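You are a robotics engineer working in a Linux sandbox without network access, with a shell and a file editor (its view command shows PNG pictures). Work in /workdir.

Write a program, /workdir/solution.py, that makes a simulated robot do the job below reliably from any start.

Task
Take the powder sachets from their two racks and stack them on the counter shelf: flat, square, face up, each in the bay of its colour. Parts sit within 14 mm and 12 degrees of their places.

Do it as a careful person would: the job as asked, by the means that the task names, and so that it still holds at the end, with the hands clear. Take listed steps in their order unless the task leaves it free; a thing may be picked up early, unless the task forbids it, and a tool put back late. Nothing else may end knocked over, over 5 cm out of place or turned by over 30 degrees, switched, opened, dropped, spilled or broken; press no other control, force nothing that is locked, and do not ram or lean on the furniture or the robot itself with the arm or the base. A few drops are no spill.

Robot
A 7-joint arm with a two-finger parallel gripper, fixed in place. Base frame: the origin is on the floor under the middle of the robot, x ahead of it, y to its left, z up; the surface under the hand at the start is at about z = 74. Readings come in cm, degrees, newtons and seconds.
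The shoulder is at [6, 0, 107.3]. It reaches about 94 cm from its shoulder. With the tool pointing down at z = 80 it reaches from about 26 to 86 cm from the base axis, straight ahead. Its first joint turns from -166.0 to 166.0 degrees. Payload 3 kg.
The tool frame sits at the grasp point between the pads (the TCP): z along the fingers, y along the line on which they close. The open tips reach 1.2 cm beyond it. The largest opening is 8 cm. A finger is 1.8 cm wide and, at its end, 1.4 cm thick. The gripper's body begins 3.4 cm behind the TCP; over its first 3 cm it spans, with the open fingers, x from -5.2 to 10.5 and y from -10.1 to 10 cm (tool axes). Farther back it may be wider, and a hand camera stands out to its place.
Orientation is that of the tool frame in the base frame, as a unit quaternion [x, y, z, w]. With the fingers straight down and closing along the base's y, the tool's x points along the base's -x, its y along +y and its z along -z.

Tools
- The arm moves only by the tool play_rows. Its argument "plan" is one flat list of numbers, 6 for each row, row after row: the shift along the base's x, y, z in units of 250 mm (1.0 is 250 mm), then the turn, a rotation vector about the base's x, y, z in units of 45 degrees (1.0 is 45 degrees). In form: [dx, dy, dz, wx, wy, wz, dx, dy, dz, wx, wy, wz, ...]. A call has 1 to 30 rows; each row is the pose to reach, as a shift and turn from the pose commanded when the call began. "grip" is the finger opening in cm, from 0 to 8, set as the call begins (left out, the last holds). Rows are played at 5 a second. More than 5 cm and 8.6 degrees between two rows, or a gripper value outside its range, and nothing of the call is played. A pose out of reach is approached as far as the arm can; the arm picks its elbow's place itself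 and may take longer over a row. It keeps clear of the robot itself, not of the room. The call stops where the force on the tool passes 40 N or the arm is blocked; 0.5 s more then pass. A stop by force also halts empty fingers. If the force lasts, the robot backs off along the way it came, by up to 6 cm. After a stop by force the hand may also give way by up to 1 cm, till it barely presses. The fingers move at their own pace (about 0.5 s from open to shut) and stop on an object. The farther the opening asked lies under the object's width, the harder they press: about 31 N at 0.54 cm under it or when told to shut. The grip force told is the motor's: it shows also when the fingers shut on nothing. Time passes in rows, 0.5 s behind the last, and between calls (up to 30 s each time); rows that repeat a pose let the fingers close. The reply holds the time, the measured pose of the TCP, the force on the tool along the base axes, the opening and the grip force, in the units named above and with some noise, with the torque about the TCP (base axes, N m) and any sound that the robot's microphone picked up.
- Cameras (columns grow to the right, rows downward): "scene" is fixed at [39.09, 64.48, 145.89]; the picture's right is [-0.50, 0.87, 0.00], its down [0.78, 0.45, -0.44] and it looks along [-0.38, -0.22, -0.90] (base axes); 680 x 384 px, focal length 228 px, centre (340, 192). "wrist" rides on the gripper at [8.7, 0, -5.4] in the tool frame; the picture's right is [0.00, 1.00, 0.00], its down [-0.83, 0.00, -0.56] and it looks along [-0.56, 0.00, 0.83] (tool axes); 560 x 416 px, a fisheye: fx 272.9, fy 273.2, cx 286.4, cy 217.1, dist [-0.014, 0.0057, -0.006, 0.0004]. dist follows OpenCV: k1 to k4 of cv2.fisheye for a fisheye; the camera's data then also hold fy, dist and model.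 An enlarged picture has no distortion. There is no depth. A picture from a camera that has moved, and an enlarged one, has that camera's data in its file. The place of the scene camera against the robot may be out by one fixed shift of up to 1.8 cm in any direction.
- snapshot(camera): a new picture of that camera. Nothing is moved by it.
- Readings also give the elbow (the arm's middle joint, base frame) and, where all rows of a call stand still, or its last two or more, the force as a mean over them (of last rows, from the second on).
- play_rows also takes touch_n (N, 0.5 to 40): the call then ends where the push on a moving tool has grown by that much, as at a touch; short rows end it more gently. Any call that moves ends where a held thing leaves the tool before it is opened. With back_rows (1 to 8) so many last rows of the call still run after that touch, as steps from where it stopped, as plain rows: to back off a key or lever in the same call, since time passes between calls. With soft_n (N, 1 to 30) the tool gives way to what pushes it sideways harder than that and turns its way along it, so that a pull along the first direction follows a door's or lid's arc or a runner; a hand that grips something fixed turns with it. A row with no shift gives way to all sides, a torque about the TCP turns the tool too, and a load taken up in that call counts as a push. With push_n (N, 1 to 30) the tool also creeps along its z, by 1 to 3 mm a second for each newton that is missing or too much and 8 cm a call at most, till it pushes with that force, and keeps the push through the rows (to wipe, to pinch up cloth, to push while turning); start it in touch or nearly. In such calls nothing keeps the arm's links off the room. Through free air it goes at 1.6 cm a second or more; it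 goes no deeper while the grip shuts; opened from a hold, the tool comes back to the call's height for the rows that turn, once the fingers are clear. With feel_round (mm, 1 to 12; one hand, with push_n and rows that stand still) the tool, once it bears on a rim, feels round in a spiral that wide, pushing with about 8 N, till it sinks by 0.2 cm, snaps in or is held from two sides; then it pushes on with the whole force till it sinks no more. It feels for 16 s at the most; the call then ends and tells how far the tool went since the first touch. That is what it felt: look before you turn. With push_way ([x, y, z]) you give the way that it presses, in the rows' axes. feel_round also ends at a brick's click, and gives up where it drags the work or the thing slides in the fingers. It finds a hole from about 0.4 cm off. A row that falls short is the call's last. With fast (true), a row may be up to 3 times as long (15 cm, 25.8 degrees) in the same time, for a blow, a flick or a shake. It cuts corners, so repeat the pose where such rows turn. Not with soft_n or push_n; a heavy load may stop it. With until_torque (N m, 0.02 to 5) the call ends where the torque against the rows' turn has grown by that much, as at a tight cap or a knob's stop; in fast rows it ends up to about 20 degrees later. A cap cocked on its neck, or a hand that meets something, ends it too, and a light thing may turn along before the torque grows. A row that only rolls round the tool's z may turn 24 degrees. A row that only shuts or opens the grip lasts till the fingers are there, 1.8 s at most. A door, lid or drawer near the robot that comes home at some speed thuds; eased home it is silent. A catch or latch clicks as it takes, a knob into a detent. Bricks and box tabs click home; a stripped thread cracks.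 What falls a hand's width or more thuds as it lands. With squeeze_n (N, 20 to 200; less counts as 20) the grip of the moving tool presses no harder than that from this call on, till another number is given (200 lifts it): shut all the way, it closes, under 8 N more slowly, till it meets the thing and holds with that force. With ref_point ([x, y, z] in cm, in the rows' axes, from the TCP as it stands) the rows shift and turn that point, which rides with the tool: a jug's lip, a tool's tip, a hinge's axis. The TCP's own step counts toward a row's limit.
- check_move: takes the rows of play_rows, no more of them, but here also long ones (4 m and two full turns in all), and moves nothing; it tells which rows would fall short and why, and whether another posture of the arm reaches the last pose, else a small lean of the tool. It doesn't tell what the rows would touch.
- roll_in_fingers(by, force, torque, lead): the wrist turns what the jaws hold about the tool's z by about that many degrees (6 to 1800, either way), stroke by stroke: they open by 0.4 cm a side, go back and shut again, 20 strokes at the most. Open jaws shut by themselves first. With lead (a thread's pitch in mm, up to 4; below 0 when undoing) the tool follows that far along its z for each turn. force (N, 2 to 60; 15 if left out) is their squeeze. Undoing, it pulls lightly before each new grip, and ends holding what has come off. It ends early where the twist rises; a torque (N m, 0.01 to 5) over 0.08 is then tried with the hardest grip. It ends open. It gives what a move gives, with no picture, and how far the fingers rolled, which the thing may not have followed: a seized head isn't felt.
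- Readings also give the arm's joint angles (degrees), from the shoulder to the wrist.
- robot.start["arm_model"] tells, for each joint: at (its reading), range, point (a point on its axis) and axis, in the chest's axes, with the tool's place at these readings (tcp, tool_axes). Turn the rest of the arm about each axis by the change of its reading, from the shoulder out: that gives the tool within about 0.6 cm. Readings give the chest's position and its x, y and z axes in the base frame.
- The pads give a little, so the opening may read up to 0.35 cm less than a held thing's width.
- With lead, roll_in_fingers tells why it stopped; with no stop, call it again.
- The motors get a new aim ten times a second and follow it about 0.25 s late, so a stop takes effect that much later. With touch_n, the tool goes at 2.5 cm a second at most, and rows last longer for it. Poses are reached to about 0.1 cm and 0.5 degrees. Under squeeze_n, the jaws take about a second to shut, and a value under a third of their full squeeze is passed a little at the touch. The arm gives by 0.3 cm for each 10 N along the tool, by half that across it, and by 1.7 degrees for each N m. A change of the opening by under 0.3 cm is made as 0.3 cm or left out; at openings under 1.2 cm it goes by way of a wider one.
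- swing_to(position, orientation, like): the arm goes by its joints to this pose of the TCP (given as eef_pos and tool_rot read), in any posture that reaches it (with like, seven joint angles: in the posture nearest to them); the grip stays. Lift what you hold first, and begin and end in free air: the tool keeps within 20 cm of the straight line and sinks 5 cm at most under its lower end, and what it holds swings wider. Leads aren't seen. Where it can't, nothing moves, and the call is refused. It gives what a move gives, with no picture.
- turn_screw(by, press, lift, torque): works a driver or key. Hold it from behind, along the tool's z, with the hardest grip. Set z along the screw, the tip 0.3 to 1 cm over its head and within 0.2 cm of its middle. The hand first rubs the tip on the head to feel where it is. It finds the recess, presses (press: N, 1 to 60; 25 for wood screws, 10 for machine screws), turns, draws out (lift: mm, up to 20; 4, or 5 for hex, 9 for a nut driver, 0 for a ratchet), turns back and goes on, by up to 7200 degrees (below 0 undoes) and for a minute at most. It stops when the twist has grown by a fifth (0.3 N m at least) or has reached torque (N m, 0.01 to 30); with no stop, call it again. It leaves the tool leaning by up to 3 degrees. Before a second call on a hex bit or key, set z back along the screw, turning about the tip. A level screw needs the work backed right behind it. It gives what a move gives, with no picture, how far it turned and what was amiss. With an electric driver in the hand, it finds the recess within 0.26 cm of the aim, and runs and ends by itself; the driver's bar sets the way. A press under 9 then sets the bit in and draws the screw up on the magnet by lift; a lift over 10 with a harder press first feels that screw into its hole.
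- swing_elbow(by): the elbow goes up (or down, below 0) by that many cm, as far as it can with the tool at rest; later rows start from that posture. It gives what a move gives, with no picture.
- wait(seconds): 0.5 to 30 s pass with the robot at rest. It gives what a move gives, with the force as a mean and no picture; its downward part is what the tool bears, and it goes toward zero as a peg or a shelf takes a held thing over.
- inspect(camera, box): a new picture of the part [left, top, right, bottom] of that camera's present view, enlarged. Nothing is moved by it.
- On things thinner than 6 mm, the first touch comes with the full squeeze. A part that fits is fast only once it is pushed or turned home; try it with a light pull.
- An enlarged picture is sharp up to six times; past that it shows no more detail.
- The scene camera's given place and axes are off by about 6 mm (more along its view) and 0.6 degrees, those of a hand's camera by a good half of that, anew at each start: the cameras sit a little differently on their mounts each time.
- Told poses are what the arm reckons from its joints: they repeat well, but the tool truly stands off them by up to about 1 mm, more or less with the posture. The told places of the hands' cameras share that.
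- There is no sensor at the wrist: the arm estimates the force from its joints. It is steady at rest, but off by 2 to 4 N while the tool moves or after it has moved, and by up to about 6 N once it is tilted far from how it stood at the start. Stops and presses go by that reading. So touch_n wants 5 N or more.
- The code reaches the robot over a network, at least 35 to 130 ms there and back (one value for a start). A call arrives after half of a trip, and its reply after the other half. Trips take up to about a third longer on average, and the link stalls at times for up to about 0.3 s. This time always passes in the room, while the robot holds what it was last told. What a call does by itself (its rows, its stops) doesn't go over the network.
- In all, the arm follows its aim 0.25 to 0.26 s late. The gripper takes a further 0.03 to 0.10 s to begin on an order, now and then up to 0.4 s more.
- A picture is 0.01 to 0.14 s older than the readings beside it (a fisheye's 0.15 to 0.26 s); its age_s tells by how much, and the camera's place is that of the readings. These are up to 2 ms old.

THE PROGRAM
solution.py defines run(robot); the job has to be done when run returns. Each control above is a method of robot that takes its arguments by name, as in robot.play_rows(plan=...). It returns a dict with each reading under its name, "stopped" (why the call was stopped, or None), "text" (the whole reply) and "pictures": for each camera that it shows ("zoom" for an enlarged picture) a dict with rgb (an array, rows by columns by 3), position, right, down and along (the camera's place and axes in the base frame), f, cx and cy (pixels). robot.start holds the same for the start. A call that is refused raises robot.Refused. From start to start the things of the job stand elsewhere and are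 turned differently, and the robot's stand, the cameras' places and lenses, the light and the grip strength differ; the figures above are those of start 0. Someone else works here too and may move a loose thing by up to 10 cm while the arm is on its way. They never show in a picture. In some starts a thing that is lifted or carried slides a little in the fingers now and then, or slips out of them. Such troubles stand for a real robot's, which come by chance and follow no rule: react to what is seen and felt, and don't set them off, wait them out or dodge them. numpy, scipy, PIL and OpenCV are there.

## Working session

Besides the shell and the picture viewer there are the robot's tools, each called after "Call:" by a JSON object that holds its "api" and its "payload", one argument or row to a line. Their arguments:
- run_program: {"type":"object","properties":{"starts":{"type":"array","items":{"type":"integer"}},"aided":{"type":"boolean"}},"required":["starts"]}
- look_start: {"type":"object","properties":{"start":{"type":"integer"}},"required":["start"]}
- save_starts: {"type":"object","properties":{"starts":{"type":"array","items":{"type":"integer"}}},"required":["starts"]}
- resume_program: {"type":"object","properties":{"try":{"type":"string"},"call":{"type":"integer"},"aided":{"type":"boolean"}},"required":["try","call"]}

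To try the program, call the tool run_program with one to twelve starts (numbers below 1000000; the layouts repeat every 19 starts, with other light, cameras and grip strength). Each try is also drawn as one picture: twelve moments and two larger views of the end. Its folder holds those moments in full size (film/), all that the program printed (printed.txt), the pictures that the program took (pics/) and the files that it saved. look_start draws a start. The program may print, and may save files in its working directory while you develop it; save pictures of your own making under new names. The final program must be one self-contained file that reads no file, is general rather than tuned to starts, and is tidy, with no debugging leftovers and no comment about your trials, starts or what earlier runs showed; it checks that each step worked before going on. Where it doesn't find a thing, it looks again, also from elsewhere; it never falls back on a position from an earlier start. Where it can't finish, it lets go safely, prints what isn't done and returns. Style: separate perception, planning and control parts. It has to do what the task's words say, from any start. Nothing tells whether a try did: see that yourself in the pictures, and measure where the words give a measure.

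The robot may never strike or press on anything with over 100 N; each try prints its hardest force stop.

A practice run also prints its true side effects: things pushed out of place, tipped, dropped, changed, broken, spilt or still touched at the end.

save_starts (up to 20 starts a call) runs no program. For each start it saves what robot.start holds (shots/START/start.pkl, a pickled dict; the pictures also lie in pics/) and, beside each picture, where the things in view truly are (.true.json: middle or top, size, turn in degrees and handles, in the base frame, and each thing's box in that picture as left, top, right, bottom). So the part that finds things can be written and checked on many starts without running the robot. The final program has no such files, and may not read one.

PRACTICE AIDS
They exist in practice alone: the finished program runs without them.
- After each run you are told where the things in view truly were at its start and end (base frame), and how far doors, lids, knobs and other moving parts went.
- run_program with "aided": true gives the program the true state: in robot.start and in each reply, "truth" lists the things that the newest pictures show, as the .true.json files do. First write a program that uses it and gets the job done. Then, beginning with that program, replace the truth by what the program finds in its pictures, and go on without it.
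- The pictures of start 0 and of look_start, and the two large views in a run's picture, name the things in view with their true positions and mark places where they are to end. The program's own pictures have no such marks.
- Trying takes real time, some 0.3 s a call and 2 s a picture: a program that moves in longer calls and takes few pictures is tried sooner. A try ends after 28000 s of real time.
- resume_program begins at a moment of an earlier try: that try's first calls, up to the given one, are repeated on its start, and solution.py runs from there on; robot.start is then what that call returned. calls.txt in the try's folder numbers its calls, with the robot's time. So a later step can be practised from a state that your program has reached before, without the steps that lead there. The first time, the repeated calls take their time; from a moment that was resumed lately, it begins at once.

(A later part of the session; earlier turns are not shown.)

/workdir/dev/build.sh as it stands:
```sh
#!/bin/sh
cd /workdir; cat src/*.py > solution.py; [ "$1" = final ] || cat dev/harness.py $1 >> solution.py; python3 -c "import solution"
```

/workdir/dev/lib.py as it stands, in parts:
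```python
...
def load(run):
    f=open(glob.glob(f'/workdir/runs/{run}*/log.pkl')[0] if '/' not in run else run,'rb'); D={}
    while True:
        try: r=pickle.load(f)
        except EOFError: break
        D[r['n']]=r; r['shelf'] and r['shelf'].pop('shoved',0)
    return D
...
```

```bash
cd /workdir; sed -n 260,510p src/60_job.py; cat dev/harness.py dev/x7.py dev/y11.py dev/mkres.py dev/last.sh dev/res.sh dev/dg.sh
```

```text
        side = Frame.on_table(shelf.pose).to_local(arm.tool.origin)[1] - shelf.bay_y(bay)
        entry = Laying(shelf, bay, hold, side).entry()
        if arm.carry(*plan_carry(shelf, arm.tool, entry)):
            self.survey.confirm(shelf)
        if not arm.holds():
            return None
        laying = Laying(shelf, bay, hold, side)
        if np.linalg.norm(arm.tool.origin - entry.origin) > 1.0:
            raise Setback("the hand did not get to the shelf")
        if arm.move(laying.standing(3.5), step=2.0):
            arm.move(laying.standing(0.5 - hold.doubt), step=0.25, touch_n=6)
        elif arm.holds():
            raise Setback("it met something on its way down")
        return laying if arm.holds() else None

    def tip_over(self, laying):
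        """Let the standing sachet sink over, with a finger under it as far as the hand can follow."""
        arm = self.arm
        arm.grip(PICK_OPENING)
        arm.move(laying.propping(57, PICK_OPENING), step=0.6)
        arm.move(*(laying.propping(slope, LAY_OPENING) for slope in (48, 40, 30)), laying.released(),
                 step=0.5, grip=LAY_OPENING)

    def see_top(self, bay):
        """The pose in its bay of the top sachet; looks from here first, then from elsewhere."""
        places = [over_bay(self.shelf, bay, SWING + 2, yaw) for yaw in (0, 180)] + shelf_views(self.shelf)[1:3]
        for view in chain([self.arm.look()], self.arm.views_from(places)):
            pose = read_top(view, self.shelf, bay) if self.survey.update(view, self.shelf) else None
            if pose is not None:
                self.shelf.tops[bay] = pose
                return pose
        return None

    def nudge(self, bay, layers, jut):
        """Push a stack's top layers home from the front, and raise the hand over them."""
        plan = plan_nudge(self.shelf, bay, layers, jut, self.survey.relief_round(self.shelf.pose), self.arm.kinematics)
        if not plan:
            raise Setback("a sachet is out of its place, and the hand has no room to push it home")
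        opening, before, home = plan
        if self.reach_down(before, opening):
            self.arm.move(home, step=0.3, touch_n=10)
            self.arm.move(before, step=1.0)
        self.arm.swing(over_bay(self.shelf, bay, SWING))

    def square_up(self, bay):
        """Nudge the top sachet while it is out of its place; False unless it lies flat and face up."""
        self.arm.rise(SWING)
        for left in reversed(range(NUDGES + 1)):
            pose = self.see_top(bay)
            if pose is None or not needs_nudge(pose):
                return pose is not None
            if left:
                self.nudge(bay, 1, 1.0 - min(pose[0], 0))
        raise Setback("the top sachet lies askew or too far forward")

    def count_in(self, bay):
        """Count one more sachet in a bay and square it up; False, and not counted, unless it lies flat and face up."""
        self.shelf.counts[bay] += 1
        lies = self.square_up(bay)
        self.shelf.counts[bay] -= not lies
        return lies

    def check_stack(self, bay):
        """Look at a stack from over the lip, and push home what is out of its place."""
        self.arm.swing(over_bay(self.shelf, bay, SWING))
        for left in reversed(range(NUDGES + 1)):
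            view = self.arm.look()
            jut = self.survey.update(view, self.shelf) and read_jut(view, self.shelf, bay)
            if not jut:
                break
            if not left:
                raise Setback("a sachet juts out of it")
            self.nudge(bay, 3, jut)
        if not self.square_up(bay):
            raise Setback("its top sachet is not seen to lie flat and face up")

    def check_stacks(self):
        for bay, colour in enumerate(self.shelf.colours):
            if self.shelf.counts[bay]:
                self.perform(f"the {colour} stack", self.check_stack, bay)

    def in_order(self, bay):
        if not self.arm.swing(over_bay(self.shelf, bay, SWING + 2)):
            return False
        return self.see_top(bay) is not None if self.shelf.counts[bay] else floor_bare(self.arm.look(), self.shelf, bay)

    # ---- after a fall

    def lift_stray(self, hold):
        """Shut on a stray's edge, gently till it has turned into line; lift it, and turn the hand upright."""
        arm = self.arm
        arm.grip(0, squeeze_n=20)
        high = ENTRY + hold.span - hold.depth + abs(hold.offset) / 2
        lifted = arm.rise(high, step=0.6) or arm.rise(high, step=0.6)
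        arm.grip(0, squeeze_n=200)
        if not lifted or not arm.holds():
            raise Setback("it did not come up")
        arm.move(upright(arm.tool), spin=6.0)
        return replace(hold, depth=min(hold.depth, np.interp(arm.gap, (0.3, 1.1, 1.15), (-1.2, 0.3, PINCH))))

    def pinch_up(self, pinch):
        if not self.reach_down(pinch.place, pinch.opening):
            self.arm.move(backed_off(self.arm.tool), step=1.0)
            raise Setback("the fingers met something on their way to it")
        return self.lift_stray(pinch.hold)

    def drag(self, path, wedged=False):
        """Press the fingertips lightly on a stray, firmly at first if it is wedged, and take it along."""
        arm, first = self.arm, path[0]
        near = self.reach_down(backed_off(first, 1.0), DRAG_OPENING)
        if wedged and not near:
            near = arm.move(backed_off(first, 0.5), step=0.2, touch_n=15)
        touched = not near or not arm.move(backed_off(first, -0.9), step=0.1, touch_n=5)
        error = arm.tool.origin - first.origin
        if not touched or np.linalg.norm(error) > 1.5:
            raise Setback("the fingertips did not come down on it")
        arm.move(*(place.shifted(error) for place in path[1:]), step=0.3, spin=1.5, push_n=5)

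    def scoop_up(self, scoop):
        if not self.reach_down(scoop.first, WIDE_OPENING):
            self.arm.move(scoop.first, step=0.1, touch_n=12)
        self.arm.move(*scoop.raising, step=0.8)
        return self.lift_stray(scoop.hold)

    def take_up(self, stray, colour, tried):
        """Take up a stray as its place allows; gives the hold on it, or None if it was only dragged."""
        kinematics, relief = self.arm.kinematics, self.survey.relief_round(stray.origin)
        for rack in self.survey.racks:
            if found := in_slot(rack, stray, colour):
                slot, rack.slots[slot] = found
                return self.attempt(self.take, self.let_go, rack, slot)
        stray = settled(stray, relief)
        if pinch := plan_pinch(stray, relief, kinematics, tried):
            tried.append(pinch.place)
            return self.pinch_up(pinch)
        if path := plan_drag(stray, relief, kinematics, self.shelf.pose[2]):
            return self.drag(path)
        if path := plan_pull(stray, relief, kinematics, self.shelf):
            return self.drag(path, wedged=True)
        if plan := plan_scoop(stray, relief, kinematics, self.shelf):
            scoop, path = plan
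            return self.drag(path) if path else self.scoop_up(scoop)
        raise Lost("it fell and lies where the fingers can't get at it")

    def make_good(self, bay):
        """Bring a fallen sachet onto its stack; after each step toward that, look at what it has done."""
        tried, before = [], self.shelf.pose
        for left in reversed(range(RESCUES)):
            self.let_go()
            spot = self.arm.tool.origin
            if self.survey.stack_grown(bay) and self.count_in(bay):
                return
            if not left or np.hypot(*(self.shelf.pose - before)[:2]) > SHOVE:
                raise Lost("it fell and could not be taken up again")
            with suppress(Setback):
                if hold := self.take_up(self.survey.seek(bay, spot), self.shelf.colours[bay], tried):
                    self.lay(bay, hold)

    # ---- the whole

    def lay(self, bay, hold):
        """Lay the held sachet on its stack; False if it fell, or had to be set down where the hand was."""
        try:
            laying = self.attempt(self.stand, self.lift_clear, bay, hold)
        except Setback:
            self.arm.move(at_height(self.arm.tool, RACK_TOP), step=0.5, touch_n=8)
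            return False
        if laying:
            self.tip_over(laying)
        return laying is not None

    def rescue(self, bay):
        """Make good a fall, and look at what that has done to the stacks."""
        try:
            self.make_good(bay)
        except Lost:
            self.lost.append((bay, self.arm.tool))
            self.closed = {other for other in range(BAYS) if not self.in_order(other)}
            raise
        self.closed = {other for other in self.closed if not self.in_order(other)}
        self.check_stacks()

    def transfer(self, rack, slot, bay):
        hold = self.attempt(self.take, self.let_go, rack, slot)
        if not (hold and self.lay(bay, hold) and self.count_in(bay)):
            self.rescue(bay)

    def perform(self, task, step, *arguments):
        """Do a step; if it fails, let go, note that and leave the way free for the next."""
        self.setbacks.pop(task, None)
        try:
            step(*arguments)
        except (Setback, Lost) as setback:
            self.setbacks[task] = setback
            self.let_go()

    def empty_racks(self):
        """Bring the sachets to their bays: the shortest ways first, so that the long ones lead over high stacks."""
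        shelf = self.shelf
        ways = [(rack, slot, shelf.colours.index(rack.slots[slot].colour))
                for rack in self.survey.racks for slot in reversed(rack.known())]
        for rack, slot, bay in sorted(ways, key=lambda way: -way[0].side * shelf.bay_y(way[2])):
            if bay not in self.closed:
                task = f"the {shelf.colours[bay]} sachet from slot {slot + 1} of {rack}"
                self.perform(task, self.transfer, rack, slot, bay)

    def gather_lost(self):
        """Try again at the sachets that were left lying, since emptied racks give the hand more room."""
        lost, self.lost = self.lost, []
        for bay, place in lost:
            known = sum(self.shelf.counts) + sum(len(rack.filled()) for rack in self.survey.racks)
            if known < SACHETS and self.arm.swing(place):
                self.perform(f"a fallen {self.shelf.colours[bay]} sachet", self.rescue, bay)

    def work(self):
        survey = self.survey
        survey.find_shelf()
        for side in (1, -1):
            self.perform(f"the sachets on the {SIDES[side]}", survey.find_rack, side)
        for _ in range(ROUNDS):
            if any(rack.filled() for rack in survey.racks):
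                self.empty_racks()
                for rack in survey.racks:
                    survey.recount(rack)
            self.gather_lost()
        for rack in survey.racks:
            if rack.drawn > 1.5:
                self.perform(f"pushing back {rack}", self.attempt, self.return_rack, self.let_go, rack)
        self.check_stacks()

    def report(self):
        racks, stacked = self.survey.racks, sum(self.shelf.counts) if self.shelf else 0
        missing = stacked < SACHETS
        lines = [f"{task}: {why}" for task, why in self.setbacks.items() if missing or not isinstance(why, Lost)]
        lines += [f"{len(rack.filled())} sachets are left in {rack}" for rack in racks if rack.filled()]
        return "\n".join(f"Not done: {line}" for line in lines) or f"Done: {stacked} sachets are stacked."


def run(robot):
    job = Job(robot)
    job.perform("the job", job.work)
    job.arm.rise(PARK)
    print(job.report())


# ---- development harness ----
import pickle, time, traceback
np.set_printoptions(precision=2, suppress=True, linewidth=200)
def LOG(*a):
    with open('out.txt', 'a') as f: print(*[round(float(x), 3) if isinstance(x, (float, np.floating)) else x for x in a], file=f)
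class Spy:
    KNOWN = ('time','eef_pos','tool_rot','force','torque','finger_gap','grip_force','joint angles','elbow','chest position','chest axes',"joints allow a turn about the tool's z of", 'mean force')
    def __init__(s, r):
        s.r = r; s.start = r.start; s.Refused = r.Refused; s.n = 0; s.last = r.start; s.pics = []; s.seen = []; s.job = None
        s.truth(r.start)
    def truth(s, o):
        for t in o.get('truth', []):
            c = np.array(t['centre']); key = np.r_[c, t.get('tilt', 0) / 10]
            if s.n and s.last['grip_force'] > 8 and 'sachet' in t['name'] and c[2] > 88:
                LOG('      H', s.job.arm.tool.to_local(c), t.get('tilt'), round(t['foot_top_z'][1] - t['foot_top_z'][0], 1))
            elif all(np.abs(key - k).max() > 0.35 for k in s.seen):
                s.seen.append(key)
                if s.n > 12 and (abs(c[2] - 79.3) > .15 or 'sachet' not in t['name']): LOG('      T', t['name'][-12:], t['centre'], t['yaw'], t.get('tilt'), t.get('foot_top_z'))
    def __getattr__(s, name):
        def call(**kw):
            try: o = getattr(s.r, name)(**kw)
            except s.r.Refused as e:
                LOG('   !! REFUSED', name, e); raise
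            s.n += 1
            if 'eef_pos' in o:
                s.last = o
                ex = [l[:110] for l in o['text'].split('\n') if l.split(':')[0] not in s.KNOWN and l != o['stopped']]
                if len(kw.get('plan', [])) != 6 or ex or o['stopped']:
                    LOG(f'   #{s.n}', name[:5], o['time'], o['eef_pos'], 'F', o['force'], 'g', o['finger_gap'], o['grip_force'], 'q', [round(x) for x in o['joint angles']], (o['stopped'] or '')[:70], *ex)
            else:
                p = {k: dict(v, rgb=cv2.imencode('.png', np.asarray(v['rgb'], np.uint8))[1]) for k, v in o['pictures'].items()}
                j = s.job
                rec = dict(n=s.n, pictures=p, truth=o.get('truth'), state={k: s.last[k] for k in ('eef_pos', 'tool_rot', 'finger_gap', 'time')}, mount=j.arm.mount,
                           shelf=j.shelf and dict(vars(j.shelf)), racks=[dict(pose=r.pose, slots=[x and (x.colour, x.facing) for x in r.slots]) for r in j.survey.racks])
                with open('log.pkl', 'ab') as f: pickle.dump(rec, f)
                LOG(f'   #{s.n} pic')
                s.truth(o)
            return o
        return call
def spy_on(name, say, owner=None):
    f = getattr(owner, name) if owner else globals()[name]
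    def g(*a, **k):
        r = f(*a, **k); w = say(r, *a)
        if w: LOG(name, *w)
        return r
    setattr(owner, name, g) if owner else globals().__setitem__(name, g)
spy_on('best_fit', lambda r, v, t, *a: (t, r[0], r[1], r[1] - t.pose))
spy_on('calibrate', lambda r, v, t: (t.pose, *r, len(v)))
spy_on('match_band', lambda r, v, s, b, l: (b, s.counts[b], l, *r))
spy_on('judge_slots', lambda r, R: (''.join('-' if not x else '?' if x is UNREAD else x.colour[0].upper() if x.facing < 0 else x.colour[0] for x in r), len(R)))
#spy_on('posture', lambda r, k, g: ('!! NONE', g.origin) if r is None else (), Kinematics)
def sl(p): return Frame.on_table(JOB[0].shelf.pose).to_local(p).round(1)
JOB = []
def in_shelf(shelf, stray):
    along = Frame.on_table(shelf.pose).axes.T @ stray.axes[:, 0]
    return (Frame.on_table(shelf.pose).to_local(stray.origin), wrap(2 * np.degrees(np.arctan2(along[1], along[0]))) / 2, slope_of(stray))
spy_on('read_jut', lambda r, v, s, b: (b, r))
spy_on('plan_nudge', lambda r, s, b, l, *a: (b, s.counts, l, r and (r[0], sl(r[1].origin), slope_of(r[1]))))
spy_on('fit_stray', lambda r, m, _: (len(m), r[0], r[1].origin, *in_shelf(JOB[0].shelf, r[1]), 'up' if r[1].axes[2, 2] > 0 else 'down'))
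spy_on('plan_pinch', lambda r, *a: (r.hold, r.opening, r.cost, 'z', r.place.axes[:, 2] @ Frame.on_table(JOB[0].shelf.pose).axes, sl(r.place.origin)) if r else ('none',))
spy_on('plan_drag', lambda r, *a: (sl(r[0].origin), sl(r[-1].origin)) if r else ('none',))
spy_on('plan_pull', lambda r, *a: (sl(r[0].origin), sl(r[-1].origin)) if r else ('none',))
spy_on('plan_scoop', lambda r, *a: (r[0].at_wall, sl(r[0].first.origin), r[0].hold) if r else ('none',))
Shelf.bay_at = staticmethod(lambda y: int(np.clip(np.rint(1 - y / BAY_PITCH), 0, BAYS - 1)))
spy_on('in_slot', lambda r, *a: r)
spy_on('stack_grown', lambda r, *a: (r,))
def _init(s, m):
    Exception.__init__(s, m); LOG('!! SETBACK', m)
Setback.__init__ = Lost.__init__ = _init
_Job, _run = Job, run
class Job(_Job):
    def __init__(s, robot):
        super().__init__(robot); robot.job = s; JOB.append(s)
    def transfer(s, rack, slot, bay):
        LOG('== transfer', rack, slot, bay, s.shelf.counts, 'drawn', rack.drawn); return super().transfer(rack, slot, bay)
    def tip_over(s, laying):
        LOG('stood', s.arm.tool.origin[2] - laying.standing().origin[2]); return super().tip_over(laying)
def run(robot):
    t = time.process_time(); spy = Spy(robot)
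    _run(spy)
    LOG('cpu', time.process_time() - t)
# lays some sachets face down on purpose, to try the rescue from a stack
class Job(Job):
    def take(s, rack, slot):
        hold = super().take(rack, slot)
        if hold and s.flip: hold.face *= -1; s.flip = False; LOG('DROP', s.now, s.shelf.counts, 'call', s.arm.robot.n); s.flipped = True
        return hold
    def transfer(s, rack, slot, bay):
        if s.shelf.counts[bay] >= 2: return
        s.now = s.shelf.colours[bay]; s.flip = s.shelf.counts[bay] == 1; s.flipped = False
        try: super().transfer(rack, slot, bay)
        except (Setback, Lost) as e: LOG('RESULT FAIL', e); s.closed.add(bay); s.shelf.counts[bay] += 0; s.done.add(bay); raise
        if s.flipped: LOG('RESULT ok')
    done = set()
    def perform(s, task, step, *a):
        if step.__name__ == 'transfer' and a[2] in s.done: return
        super().perform(task, step, *a)
    def work(s):
        s.survey.find_shelf()
        for side in (1, -1): s.survey.find_rack(side)
        s.empty_racks()
        s.survey.racks = []
class Job(Job):
    def lift_stray(s, hold):
        T(s, 'raised'); r = super().lift_stray(hold); T(s, 'lifted'); return r
    def drag(s, *a, **k):
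        super().drag(*a, **k); T(s, 'dragged')
    def tip_over(s, laying):
        T(s, 'stood'); super().tip_over(laying); T(s, 'tipped')
def experiment(job):
    job.perform('d', job.make_good, job.shelf.colours.index(COLOUR)); T(job, f'{job.setbacks}')
# usage: mkres.py RUN_startS CALL body.py  -> builds solution.py that restores the survey state as of that call
exec(open('/workdir/dev/lib.py').read())
import subprocess
run,call,body=sys.argv[1],int(sys.argv[2]),sys.argv[3]
D=load(f'/workdir/runs/{run}/log.pkl'); r=D[max(n for n in D if n<=call)]
s=int(run.split('start')[1]); import os
st=pickle.load(open(f'/workdir/shots/{s if os.path.exists(f"/workdir/shots/{s}") else s%19}/start.pkl','rb'))
nxt=D[min([n for n in D if n>call] or [max(D)])]
L=lambda x:np.asarray(x).tolist()
txt=f'''
MODEL = {dict(arm_model=st['arm_model'], **{'chest position':st['chest position']})!r}
def restore(robot):
    robot.start = dict(robot.start, **MODEL); robot.n = {call}
    job = Job(robot); job.arm.mount = np.array({L(r['mount'])})
    job.survey.shelf = Shelf(np.array({L(r['shelf']['pose'])}), {r['shelf']['colours']}, {nxt['shelf']['counts']})
    job.survey.racks = [Rack(np.array(p), 1 - 2 * i, [y and Sachet(*y) for y in sl_]) for i, (p, sl_) in enumerate({[(L(x['pose']),x['slots']) for x in nxt['racks']]})]
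    job.survey.counter = job.shelf.pose
    return job
def T(job, tag='', cam='scene'):
    o = job.arm.robot.r.snapshot(camera=cam); F = Frame.on_table(job.shelf.pose); out = []
    job.arm.robot.n += 1
    cv2.imwrite(f't{{job.arm.robot.n}}.png', np.asarray(o['pictures'][cam]['rgb'], np.uint8)[:, :, ::-1])
    for t in o.get('truth', []):
        c = F.to_local(t['centre'])
        if (c[0] < -10 or c[2] > 81 or 5 < t.get("tilt", 0) < 85) and 'rack' not in t['name'] and ('sachet' in t['name'] or 'shelf' in t['name']): out.append(f"{{t['name'][-5:]}} {{c.round(2)}} y{{wrap(t['yaw']-job.shelf.pose[2]-90):.0f}} t{{t.get('tilt')}} {{t.get('foot_top_z')}}")
    LOG('TT', tag, sl(job.arm.tool.origin), 'F', (np.array(job.arm.state['force']) @ F.axes).round(1), ' | '.join(out))
def run(robot):
    experiment(restore(Spy(robot)))
'''
open('/tmp/res_head.py','w').write(txt+open(body).read())
subprocess.run(['/workdir/dev/build.sh','/tmp/res_head.py'])
#!/bin/sh
cd /workdir; d=$(ls -d runs/*_start* | tail -1); grep -E '^TT|stopped|!!|fit_stray|plan_|in_slot' $d/out.txt | grep -v 'plan_.* none' | sed -E "s, stopped in row.*, STOP,; s,achet ,,g; s/np.float64//g; s/(\.[0-9][0-9])[0-9]+/\1/g; s/Hold\(face=/(/; s/^fit_stray ([0-9]+) ([-0-9.]+) \[[^]]*\]/fit \1 \2/; s/ +/ /g" | cut -c1-${1:-170}; cat $d/printed.txt
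#!/bin/sh
# rescue digest
for d in /workdir/runs/$1_start${2:-*}; do echo "== $d"; awk '/^DROP/{on=1} /^RESULT/{print; on=0} on' $d/out.txt | grep -E '^(DROP|RESULT|fit_stray|plan_|!!)|   !!' | grep -v 'plan_.* none' | sed -E 's/^fit_stray [0-9]+ ([-0-9.]+) \[[^]]*\]/fit/; s/np.float64//g; s/(\.[0-9])[0-9]+/\1/g; s/Hold\(face=/(/; s/ +/ /g' | awk '/^plan_pinch/{p=$0; sub(/, doubt.*\)/,"",p); next} /^plan_drag/{p=""} /^fit/{if(p)print "   "p; p=""; f=$0; next} {if(f)print "  "f; f=""; if(p&&$0!~/^plan/)print "   "p; p=""; print}' | cut -c1-${3:-110}; done
#!/bin/sh
# digest of troubles in a run
for d in /workdir/runs/$1_start${2:-*}; do echo "== $d"; grep -E '^(== tr|fit_stray|plan_|in_slot|stack_grown|read_jut . [1-9]|!!)|   !!|stopped' $d/out.txt | grep -v 'plan_.* none' | awk '/^== tr/{t=$0; next} {if(t){print t; t=""}; print}' | sed -E 's/^fit_stray ([0-9]+) ([-0-9.]+) \[[^]]*\]/  fit \1 \2/; s/np.float64//g; s/(\.[0-9])[0-9]+/\1/g; s/Hold\(face=/(/; s/ +/ /g; s/ #([0-9]+) play_ [0-9.]+ (\[[^]]*\]) .* q \[.*\] stopped(.*)/ #\1 \2 stop\3/; s/ in row [0-9]+//' | cut -c1-${3:-130}; done
```

```bash
cd /workdir; (cat dev/y11.py; echo "COLOUR='purple'") > /tmp/b.py; python3 dev/mkres.py 069_start35 167 /tmp/b.py; grep -nE "DROP|RESULT|fit_stray" runs/072_start1/out.txt | head -8; awk '/^DROP/{on=1} on' runs/072_start1/out.txt | head -30 | cut -c1-110
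```

```text
80:DROP orange [1, 0, 0] call 70
133:fit_stray 4 0.53 [24.17 47.91 76.84] [-0.57 12.74 76.84] 0.502 1.063 down
142:fit_stray 8 1.017 [24.18 47.93 76.88] [-0.55 12.75 76.88] 0.394 1.344 down
169:fit_stray 3 0.406 [23.65 47.47 76.89] [-0.88 12.76 76.89] -0.004 1.679 down
178:fit_stray 7 0.929 [23.72 47.47 76.88] [-0.83 12.71 76.88] -0.022 1.688 down
205:fit_stray 3 0.411 [23.04 47.01 76.87] [-0.9  12.76 76.87] 0.276 1.438 down
214:fit_stray 7 0.947 [23.1  47.09 76.88] [-0.81 12.78 76.88] 0.648 1.6 down
246:RESULT FAIL it fell and was not found again
DROP orange [1, 0, 0] call 70
   #71 play_ 105.0 [23.87, 49.25, 96.03] F [1.6, -0.6, -1.7] g 1.28 20.0 q [61, 3, 6, 134, 23, 39, -175] 
   #72 pic
best_fit the shelf 0.969 [33.6  39.26 44.86] [-0.04 -0.13 -0.19]
   #73 play_ 107.0 [23.8, 49.06, 87.25] F [0.3, 1.0, -0.3] g 1.28 19.5 q [63, 13, 6, 136, 30, 27, -183] 
   #74 play_ 110.2 [23.45, 49.46, 84.32] F [-1.2, -0.9, -1.1] g 1.28 20.5 q [62, 18, 8, 135, 33, 23, -185] 
stood 0.571
   #75 play_ 111.8 [23.46, 49.46, 84.28] F [-0.9, 0.3, -0.9] g 2.28 0.5 q [62, 18, 8, 135, 33, 23, -185] 
   #76 play_ 113.8 [24.59, 48.36, 84.33] F [2.3, -0.1, 0.0] g 2.3 0.2 q [76, 18, -7, 134, 4, 28, -158] 
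   #77 play_ 116.4 [26.02, 46.82, 82.43] F [-1.5, 1.2, -0.9] g 4.18 0.1 q [73, 20, -6, 135, 5, 26, -162] 
   #78 play_ 118.2 [25.94, 46.8, 99.51] F [-1.5, -1.0, -0.9] g 4.18 0.1 q [74, -1, -8, 132, 0, 50, -158] 
   #80 pic
best_fit the shelf 0.97 [33.56 39.29 45.04] [-0.04  0.03  0.19]
match_band 0 2 76.25 0.369 [  0.34   1.69 178.5 ]
match_band 0 2 79.15 0.307 [0.2 3.  0. ]
   #81 swing 125.4 [25.13, 47.77, 101.5] F [-0.2, -1.4, 0.1] g 4.18 0.0 q [68, -2, 1, 130, 0, 52, 23] 
   #83 pic
best_fit the shelf 0.903 [33.61 39.36 45.02] [ 0.05  0.07 -0.02]
match_band 0 2 76.25 0.361 [ -0.2   1.7 180. ]
match_band 0 2 79.15 0.308 [ -1.1  -1.9 180. ]
   #84 swing 132.4 [25.17, 47.76, 101.5] F [0.3, 0.1, -0.1] g 4.18 0.1 q [66, -2, 2, 130, 0, 52, -157] 
   #86 pic
best_fit the shelf 0.983 [33.59 39.29 45.02] [-0.01 -0.07  0.  ]
match_band 0 2 76.25 0.352 [  0.24   1.69 178.5 ]
match_band 0 2 79.15 0.272 [  0.9  -1.8 180. ]
   #87 swing 141.3 [30.73, 42.07, 102.03] F [-1.6, -1.4, 0.1] g 4.18 0.0 q [54, -7, 5, 134, 1, 52, 104] 
   #89 pic
best_fit the shelf 0.891 [33.64 39.3  44.94] [ 0.04  0.   -0.08]
match_band 0 2 76.25 0.369 [  3.1  -2.2 180. ]
match_band 0 2 79.15 0.358 [  2.1  -1.8 180. ]
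```

Call:
{"api": "resume_program", "payload": {
  "try": "069_start35",
  "call": 167,
  "aided": true
}}

```text
start 35: the program ran to its end; ended at 1220 s after 372 calls; force stops 0; side effects: none; picture: runs/073_start35/film.png
truly, at the start (base frame, cm): washing powder sachet middle [15.2, 48.8, 79.3], turned -45.0 degrees; washing powder sachet middle [17.4, 51.5, 79.3], turned -45.0 degrees; washing powder sachet middle [19.6, 54.3, 79.3], turned -45.0 degrees; washing powder sachet middle [21.8, 57.0, 79.3], turned -45.0 degrees; washing powder sachet middle [23.9, 59.8, 79.3], turned -45.0 degrees; washing powder sachet middle [26.1, 62.5, 79.3], turned -45.0 degrees; washing powder sachet middle [28.3, 65.2, 79.3], turned -45.0 degrees; washing powder sachet middle [30.5, 68.0, 79.3], turned -45.0 degrees; washing powder sachet middle [32.7, 70.7, 79.3], turned -45.0 degrees; washing powder sachet middle [56.4, 4.9, 79.3], turned 0.0 degrees; washing powder sachet middle [58.8, 7.4, 79.3], turned 0.0 degrees; washing powder sachet middle [61.3, 9.9, 79.3], turned 0.0 degrees; washing powder sachet middle [63.7, 12.4, 79.3], turned 0.0 degrees; washing powder sachet middle [66.2, 14.9, 79.3], turned 0.0 degrees; washing powder sachet middle [68.6, 17.4, 79.3], turned 0.0 degrees; washing powder sachet middle [71.1, 20.0, 79.3], turned 0.0 degrees
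truly, at the end (base frame, cm): washing powder sachet middle [36.5, 46.2, 78.4], turned 135.0 degrees; washing powder sachet middle [17.5, 51.6, 79.3], turned -53.0 degrees; washing powder sachet middle [19.7, 54.4, 79.3], turned -53.0 degrees; washing powder sachet middle [21.8, 57.1, 79.3], turned -53.0 degrees; washing powder sachet middle [36.7, 46.1, 77.0], turned 135.0 degrees; washing powder sachet middle [26.2, 62.6, 79.3], turned -53.0 degrees; washing powder sachet middle [37.1, 45.9, 75.5], turned -47.0 degrees; washing powder sachet middle [30.5, 68.1, 79.3], turned -53.0 degrees; washing powder sachet middle [45.9, 37.6, 75.5], turned -46.0 degrees; washing powder sachet middle [54.1, 27.5, 78.4], turned -45.0 degrees; washing powder sachet middle [58.9, 7.4, 79.3], turned 167.0 degrees; washing powder sachet middle [61.3, 9.9, 79.3], turned 167.0 degrees; washing powder sachet middle [63.7, 12.5, 79.3], turned 167.0 degrees; washing powder sachet middle [54.6, 28.3, 77.0], turned -46.0 degrees; washing powder sachet middle [68.6, 17.5, 79.3], turned 167.0 degrees; washing powder sachet middle [54.3, 28.2, 75.5], turned -46.0 degrees
```

```bash
cd /workdir; dev/last.sh 150 | grep -v '^plan_pinch'
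```

```text
fit 4 0.87 [-0.29 -0.6 75.38] 1.70 0.53 down
plan_scoop False [-3.2 -0.6 77. ] ((-1.0), span=15.5, depth=2.0, offset=0.0, doubt=1.5)
 #190 play_ 333.5 [42.38, 32.98, 77.48] F [-0.4, 0.3, 0.2] g 3.49 0.1 q [41, 25, 1, 137, -2, 18, -94] STOP
TT dragged [-2.1 -0.6 77.4] F [-0. -0.8 3.7] [-10.09 -30.42 79.3 ] y32 t90 [74.5, 84.1]
fit 4 0.77 [ 0.75 -0.6 75.36] 0.70 0.32 down
fit 8 1.55 [ 0.79 -0.56 75.39] 1.35 0.97 down
plan_scoop True [-3.2 -0.6 77. ] ((-1.0), span=15.5, depth=2.0, offset=0.0, doubt=1.5)
 #227 play_ 426.2 [42.46, 33.27, 77.13] F [1.7, -0.3, -1.4] g 7.99 0.1 q [41, 26, 1, 142, 0, 1, 86] STOP
TT raised [ 5. -0.6 87.7] F [ 1.1 -1.3 -1.9] [-10.09 -30.44 79.3 ] y32 t90 [74.5, 84.1]
!! SETBACK it did not come up
fit 4 0.71 [ 0.76 -0.59 75.47] -0.74 0.70 down
fit 8 1.49 [ 0.8 -0.53 75.35] 1.08 0.52 down
plan_scoop True [-3.2 -0.5 77. ] ((-1.0), span=15.5, depth=2.0, offset=0.0, doubt=1.5)
 #268 play_ 531.9 [42.6, 33.48, 77.1] F [2.0, 0.1, -1.8] g 7.97 0.0 q [42, 26, 1, 142, 1, 1, 86] STOP
TT raised [ 5. -0.5 87.6] F [ 0.9 -0.4 -2.6] [-10.35 -30.41 79.3 ] y32 t90 [74.5, 84.1]
!! SETBACK it did not come up
fit 4 0.72 [ 0.74 -0.53 75.38] -0.32 0.63 down
fit 8 1.51 [ 0.78 -0.46 75.34] 0.39 0.23 down
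plan_scoop True [-3.2 -0.5 77. ] ((-1.0), span=15.5, depth=2.0, offset=0.0, doubt=1.5)
 #309 play_ 637.3 [42.73, 33.65, 77.43] F [2.1, -0.2, -2.4] g 7.97 0.2 q [42, 26, 1, 142, 2, 2, 85] STOP
TT raised [ 5. -0.4 87.7] F [ 2.3 -0. -1.6] [-10.62 -30.39 79.3 ] y31 t90 [74.5, 84.1]
!! SETBACK it did not come up
fit 4 0.72 [ 0.79 -0.42 75.41] 1.37 0.19 down
fit 8 1.51 [ 0.83 -0.38 75.38] 1.37 0.31 down
plan_scoop True [-3.2 -0.4 77. ] ((-1.0), span=15.5, depth=2.0, offset=0.0, doubt=1.5)
 #350 play_ 743.0 [42.76, 33.84, 77.09] F [1.2, -0.1, -0.1] g 7.97 0.1 q [42, 27, 1, 141, 1, 2, 86] STOP
TT raised [ 5. -0.4 87.6] F [ 1.2 -0.1 -1.1] [-10.73 -30.41 79.3 ] y32 t90 [74.5, 84.1]
!! SETBACK it did not come up
fit 4 0.72 [ 0.61 -0.32 75.41] 0.44 0.98 down
fit 8 1.51 [ 0.73 -0.4 75.34] 1.24 0.43 down
plan_scoop True [-3.2 -0.4 77. ] ((-1.0), span=15.5, depth=2.0, offset=0.0, doubt=1.5)
 #391 play_ 847.9 [42.68, 33.71, 78.75] F [3.1, 0.3, -0.6] g 7.99 0.1 q [40, 24, 2, 142, -1, 4, 88] STOP
TT raised [ 5. -0.3 87.7] F [ 1.1 -0.3 -1.8] [-10.88 -30.43 79.3 ] y32 t90 [74.5, 84.1]
!! SETBACK it did not come up
fit 4 0.72 [ 0.63 -0.41 75.4 ] 0.55 0.49 down
fit 8 1.52 [ 0.7 -0.38 75.32] 0.30 0.03 down
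plan_scoop True [-3.2 -0.4 77. ] ((-1.0), span=15.5, depth=2.0, offset=0.0, doubt=1.5)
TT raised [ 5. -0.4 87.6] F [ 1.3 -1.1 -2.2] [-11.16 -30.39 79.3 ] y31 t90 [74.5, 84.1]
!! SETBACK it did not come up
fit 4 0.73 [ 0.71 -0.31 75.52] 1.09 1.56 down
fit 8 1.51 [ 0.79 -0.34 75.35] 0.61 0.33 down
plan_scoop True [-3.2 -0.3 77. ] ((-1.0), span=15.5, depth=2.0, offset=0.0, doubt=1.5)
 #472 play_ 1060.7 [43.11, 34.22, 77.22] F [1.4, -0.5, -1.3] g 7.97 0.0 q [41, 27, 2, 140, 1, 2, 86] STOP
TT raised [ 5. -0.4 87.6] F [ 1.6 -0. -1.7] [-11.33 -30.39 79.3 ] y31 t90 [74.5, 84.1]
!! SETBACK it did not come up
fit 4 0.73 [ 0.75 -0.31 75.38] 0.71 0.53 down
fit 8 1.50 [ 0.69 -0.38 75.34] -0.18 0.23 down
plan_scoop True [-3.2 -0.4 77. ] ((-1.0), span=15.5, depth=2.0, offset=0.0, doubt=1.5)
 #513 play_ 1165.4 [43.29, 34.26, 77.43] F [2.3, 1.1, -0.6] g 7.96 0.5 q [40, 27, 2, 140, -2, 3, 88] STOP
TT raised [ 5. -0.4 87.6] F [ 1.1 -0.9 0.1] [ 4.69 -0.34 81.6 ] y1 t120 [74.5, 88.8] | [-11.52 -30.37 79.3 ] y31 t90 [74.5, 84.1]
TT lifted [ 5. -0.5 102. ] F [ 1.9 -0.1 -2. ] [ 4.76 -0.27 95.9 ] y0 t87 [88.1, 103.7]
 #525 play_ 1196.5 [45.91, 37.46, 88.02] F [1.8, 1.5, 1.4] g 1.22 30.8 q [32, 14, 10, 139, -7, 11, -94] STOP
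TT stood [ 0.5 -0. 88. ] F [ 2.3 -0.2 1.4] [ 2.41 -0.07 82.2 ] y-174 t72 [74.6, 89.9] | [-11.88 -30.34 79.3 ] y31 t90 [74.5, 84.1]
TT tipped [-3.6 -0. 83.5] F [ 2.8 -1.3 -2.1] [-11.88 -30.34 79.3 ] y31 t90 [74.5, 84.1]
TT {} [ 0. -0.1 101.5] F [ 0.8 -1.1 -1.5] [-11.7 -30.48 79.3 ] y32 t90 [74.5, 84.1]
```

```bash
cd /workdir; awk '/plan_scoop True/{on=1} /SETBACK|TT lifted/{if(on)print; on=0} on' runs/073_start35/out.txt | sed -E 's/ q \[[^]]*\]//' | cut -c1-190 | (head -22; echo ...; tail -14); ls runs/073_start35 | head -30; ls runs/073_start35/pics | wc -l
```

```text
plan_scoop True [-3.2 -0.6 77. ] Hold(face=np.float64(-1.0), span=15.5, depth=2.0, offset=0.0, doubt=1.5)
   #224 swing 413.5 [41.94, 32.67, 99.5] F [1.4, 0.4, -1.5] g 3.49 0.0 
   #225 play_ 420.1 [41.84, 32.73, 84.81] F [1.7, 0.8, 0.2] g 7.99 0.1 
   #226 play_ 421.9 [41.88, 32.76, 81.94] F [2.9, 0.7, -1.2] g 7.99 0.0 
   #227 play_ 426.2 [42.46, 33.27, 77.13] F [1.7, -0.3, -1.4] g 7.99 0.1 stopped in row 17: the force on the tool changed by as much as was ask
   #228 play_ 427.1 [42.46, 33.35, 77.0] F [1.4, -0.3, -1.8] g 7.99 0.0 
   #229 play_ 432.1 [48.3, 39.12, 87.66] F [1.7, -0.1, -1.9] g 7.99 0.0 
TT raised [ 5.  -0.6 87.7] F [ 1.1 -1.3 -1.9] achet [-10.09 -30.44  79.3 ] y32 t90 [74.5, 84.1]
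   #231 play_ 435.9 [48.31, 39.11, 87.67] F [1.8, -0.1, -1.8] g 0.0 0.2 
   #232 play_ 441.3 [48.24, 39.11, 101.94] F [1.7, 2.2, -2.2] g 0.0 0.0 
   #233 play_ 442.7 [48.24, 39.11, 101.92] F [1.6, 2.3, -2.4] g 0.0 0.1 
!! SETBACK it did not come up
plan_scoop True [-3.2 -0.5 77. ] Hold(face=np.float64(-1.0), span=15.5, depth=2.0, offset=0.0, doubt=1.5)
   #265 swing 519.2 [42.04, 32.89, 99.46] F [2.0, 1.4, -2.1] g 2.3 0.1 
   #266 play_ 525.8 [42.05, 32.86, 84.9] F [1.9, 1.2, -0.8] g 7.97 0.1 
   #267 play_ 527.6 [42.04, 32.82, 81.95] F [2.2, 0.1, -0.6] g 7.97 0.1 
   #268 play_ 531.9 [42.6, 33.48, 77.1] F [2.0, 0.1, -1.8] g 7.97 0.0 stopped in row 17: the force on the tool changed by as much as was ask
   #269 play_ 532.8 [42.68, 33.45, 77.12] F [0.8, 0.3, -2.2] g 7.97 0.1 
   #270 play_ 537.8 [48.37, 39.35, 87.65] F [0.9, 0.4, -2.6] g 7.97 0.0 
TT raised [ 5.  -0.5 87.6] F [ 0.9 -0.4 -2.6] achet [-10.35 -30.41  79.3 ] y32 t90 [74.5, 84.1]
   #272 play_ 541.8 [48.42, 39.31, 87.68] F [0.4, 0.5, -4.1] g 0.0 0.0 
   #273 play_ 547.2 [48.36, 39.39, 101.88] F [1.5, 0.2, -3.9] g 0.0 0.1 
...
!! SETBACK it did not come up
plan_scoop True [-3.2 -0.4 77. ] Hold(face=np.float64(-1.0), span=15.5, depth=2.0, offset=0.0, doubt=1.5)
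   #510 swing 1153.1 [42.71, 33.71, 99.48] F [2.9, 0.8, -0.9] g 2.27 0.0 
   #511 play_ 1159.6 [42.74, 33.72, 84.86] F [0.9, 1.3, -0.9] g 7.96 0.0 
   #512 play_ 1161.4 [42.69, 33.75, 81.96] F [0.6, 1.6, -1.3] g 7.96 0.0 
   #513 play_ 1165.4 [43.29, 34.26, 77.43] F [2.3, 1.1, -0.6] g 7.96 0.5 stopped in row 17: the force on the tool changed by as much as was ask
   #514 play_ 1167.0 [43.31, 34.4, 77.08] F [1.2, 0.0, -0.4] g 7.97 0.5 
   #515 play_ 1172.0 [49.02, 40.16, 87.62] F [1.4, 0.1, 0.1] g 7.96 0.3 
TT raised [ 5.  -0.4 87.6] F [ 1.1 -0.9  0.1] achet [ 4.69 -0.34 81.6 ] y1 t120 [74.5, 88.8] | achet [-11.52 -30.37  79.3 ] y31 t90 [74.5, 84.1]
   #517 play_ 1175.6 [49.05, 40.08, 87.62] F [1.1, -0.9, -1.0] g 1.31 19.4 
   #518 play_ 1181.0 [49.08, 40.14, 102.01] F [2.1, 0.7, -1.7] g 1.26 17.9 
   #519 play_ 1182.4 [49.08, 40.13, 101.96] F [2.0, 0.7, -1.5] g 1.22 31.2 
   #520 play_ 1183.8 [49.11, 40.15, 102.0] F [1.4, 1.3, -2.0] g 1.22 31.3 
TT lifted [  5.   -0.5 102. ] F [ 1.9 -0.1 -2. ] achet [ 4.76 -0.27 95.9 ] y0 t87 [88.1, 103.7]
calls.txt
film
film.png
log.pkl
out.txt
pics
printed.txt
solution.py
t192.png
t230.png
t271.png
t312.png
t353.png
t394.png
t434.png
t475.png
t516.png
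t521.png
t526.png
t530.png
t539.png
206
```

```bash
cd /workdir; grep -l -i scoop dev/*.py runs/*/solution.py | tr '\n' ' '; echo; for d in $(grep -l -i scoop runs/*/solution.py); do d=$(dirname $d); echo $d $(grep -c "TT raised" $d/out.txt 2>/dev/null); done | tail -30; python3 - <<'E'
import pickle,json,glob
f=glob.glob('/workdir/shots/0/pics/*scene*.true.json') or glob.glob('/workdir/shots/0/**/*.true.json',recursive=True)
d=json.load(open(f[0]))
for t in (d if isinstance(d,list) else d.get('things',d)):
    print({k:v for k,v in t.items() if k!='box'}) if 'sachet' not in t['name'] or t is d[3] else None
E
```

```text
dev/harness.py dev/k2.py dev/s1.py dev/s4.py dev/y10.py dev/y7.py dev/y9.py dev/z3.py dev/z4.py dev/z5.py runs/030_start4/solution.py runs/031_start4/solution.py runs/032_start4/solution.py runs/034_start4/solution.py runs/035_start4/solution.py runs/036_start4/solution.py runs/037_start4/solution.py runs/038_start0/solution.py runs/039_start5/solution.py runs/040_start3/solution.py runs/041_start3/solution.py runs/042_start3/solution.py runs/043_start3/solution.py runs/044_start4/solution.py runs/045_start0/solution.py runs/045_start1/solution.py runs/045_start10/solution.py runs/045_start2/solution.py runs/045_start5/solution.py runs/045_start6/solution.py runs/045_start7/solution.py runs/045_start8/solution.py runs/046_start11/solution.py runs/046_start13/solution.py runs/046_start14/solution.py runs/046_start3/solution.py runs/046_start4/solution.py runs/046_start9/solution.py runs/047_start10/solution.py runs/048_start10/solution.py runs/049_start10/solution.py runs/050_start10/solution.py runs/051_start10/solution.py runs/052_start8/solution.py runs/053_start11/solution.py runs/054_start7/solution.py runs/055_start13/solution.py runs/056_start1/solution.py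 runs/056_start11/solution.py runs/056_start14/solution.py runs/056_start3/solution.py runs/056_start5/solution.py runs/056_start8/solution.py runs/057_start8/solution.py runs/058_start8/solution.py runs/059_start8/solution.py runs/060_start1/solution.py runs/061_start11/solution.py runs/062_start11/solution.py runs/063_start3/solution.py runs/073_start35/solution.py 
runs/045_start8 0
runs/046_start11 0
runs/046_start13 0
runs/046_start14 0
runs/046_start3 0
runs/046_start4 0
runs/046_start9 0
runs/047_start10 0
runs/048_start10 0
runs/049_start10 0
runs/050_start10 0
runs/051_start10 0
runs/052_start8 0
runs/053_start11 0
runs/054_start7 0
runs/055_start13 1
runs/056_start1 0
runs/056_start11 0
runs/056_start14 0
runs/056_start3 0
runs/056_start5 0
runs/056_start8 0
runs/057_start8 0
runs/058_start8 3
runs/059_start8 1
runs/060_start1 0
runs/061_start11 2
runs/062_start11 0
runs/063_start3 1
runs/073_start35 8Traceback (most recent call last):
  File "<stdin>", line 5, in <module>
KeyError: 3
```

```bash
cd /workdir; cat dev/y9.py | head -60; echo ------; cat dev/y12.py | head -40; nproc; uptime
```

```text
OPEN, BEVEL = 8.0, 2.3
class Lever:
    def __init__(self, shelf, wall, y, level, span, side, first):
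        self.corner = Frame(Frame.on_table(shelf.pose).to_base((wall, y, level)), turn(UP, shelf.pose[2]))
        self.upright, self.span, self.wall, self.level = downward(UP, shelf.pose[2] + 90 * side).axes, span, wall, level
        self.sink = 0.15 if level <= SHELF_FLOOR else -0.5
        self.first = first
    def pad(self, x, z, lean=None, depth=0.0):
        leaning = turn(self.corner.axes[:, 1], -(lean or self.first))
        point = self.corner.to_base((x - self.wall, 0, z - self.level))
        return Frame(point + leaning @ (OPEN / 2 * self.corner.axes[:, 0] + (TIP - depth) * UP), leaning @ self.upright)
    def bearing(self, slope, lean, depth, cut=0.0):
        sin = np.sin(np.radians(slope))
        return self.pad(self.wall + cut - self.span * np.cos(np.radians(slope)), self.level + self.span * sin + max(THICK / 2 - BEVEL * sin, self.sink), np.interp(slope, (7, 20, 40), (self.first, min(lean, 20), lean)), depth)
    def holding(self, lean, depth, cut=0.0):
        leaning = turn(self.corner.axes[:, 1], -lean)
        return Frame(self.corner.to_base((cut - 0.3, 0, self.sink)) + (self.span - depth) * leaning @ UP, leaning @ self.upright)
    def scoop(self, lean, c0=.25, c1=.75, d0=.45):
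        slopes = np.r_[0:16:2.5, 20:66 - lean:5]
        return [self.bearing(slope, lean, np.interp(slope + lean, (58, 75), (d0, 2.5)), np.interp(slope, (0, 10, 45), (c0, c0 + .55, c1))) for slope in slopes] + [self.holding(lean, PINCH, c1 - .3)]
def true_stray(job):
    o = job.arm.robot.r.snapshot(camera='wrist'); job.arm.robot.n += 1; F = Frame.on_table(job.shelf.pose)
    c = [t for t in o['truth'] if 'sachet' in t['name'] and 'rack' not in t['name'] and abs(F.to_local(t['centre'])[1] - Shelf.bay_y(BAY)) < 5]
    t = max(c, key=lambda t: t['centre'][2])
    return F.to_local(t['centre'])
def experiment(job):
    arm, shelf = job.arm, job.shelf
    job.let_go(); F = lambda: Frame.on_table(shelf.pose)
    for lean in (20,):
        job.arm.swing(over_bay(shelf, BAY, SWING, 90)); job.survey.update(arm.look(), shelf)
        x, y, z = true_stray(job); LOG('TT stray', x, y, z)
        level = shelf.level(BAY)
        lever = Lever(shelf, BAY_DEEP, Shelf.bay_y(BAY), level, LENGTH, 1, 15)
        z = max(level + .25, 77.05)
        way = [lever.pad(x - 9, z), lever.pad(-6.85, z), lever.pad(-6.85, level + .0)]
        ok = job.reach_down(way[0], 8); T(job, f'down {ok}')
        for w in way[1:]: ok = arm.move(w, step=.3, rest=1); T(job, f'way {ok} {arm.tool.origin[2] - w.origin[2]:.2f}')
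        path = lever.scoop(lean, .2, 1.7, .7)
        for part in (path[:-2], path[-2:-1], path[-1:]):
            arm.move(*part, step=.8); T(job)
        arm.grip(0); T(job, f'gap {arm.gap}')
        if not arm.holds(): arm.rise(HOVER); continue
        arm.move(arm.tool.shifted(3 * UP), step=1); T(job, 'lifted')
        job.survey.update(arm.look(), shelf); lever = Lever(shelf, BAY_DEEP, Shelf.bay_y(BAY), level, LENGTH, 1, 15); arm.move(lever.holding(lean, PINCH, .0), step=.25, touch_n=6); T(job, 'stood')
        arm.grip(8); T(job, 'open')
        back = [lever.bearing(slope, lean, np.interp(slope, (5, 10, 50), (-.5, .5, 2.2)), 0.0) for slope in np.arange(65 - lean, 4, -5)]
        for part in (back[:-4], back[-4:-1], back[-1:]):
            arm.move(*part, step=.6); T(job)
        arm.rise(HOVER); T(job, 'end')
------
def experiment(job):
    arm, shelf = job.arm, job.shelf
    job.let_go(); F = Frame.on_table(shelf.pose)
    P = lambda x, y, z, yaw: downward(F.to_base((x, y, z)), shelf.pose[2] + yaw + G, TILT)
    best = min(product((0, 90, 180, 270), (-15, 15)), key=lambda c: (lambda q: 999 if q is None else q[3])(arm.kinematics.posture(downward(F.to_base((-18.5, 1.2, 77)), shelf.pose[2] + 13 + c[0], c[1]))) + 0 * c[0])
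    G, TILT = best; LOG('TT', best)
    job.reach_down(P(-18.5, 1.2, 77.3, 13), 4.2)
    for z in (77.0, 76.9, 76.8, 76.7):
        ok = arm.move(P(-18.5, 1.2, z, 13), step=.05, rest=3); LOG('TT', z, ok, arm.tool.origin[2], arm.state['force'], arm.state['stopped'])
    z = arm.tool.origin[2]
    for y, yaw in ((4, 13), (7, 13), (7, 40), (7, 65), (7, 90)):
        ok = arm.move(P(-18.5, y, z, yaw), step=.3, spin=3, rest=2); T(job, f"{ok} {arm.tool.origin[2]} {(arm.state['stopped'] or '')[:70]}")
    arm.rise(90)
2
 01:50:37 up 1 day,  5:44,  0 users,  load average: 0.06, 0.19, 0.16
```

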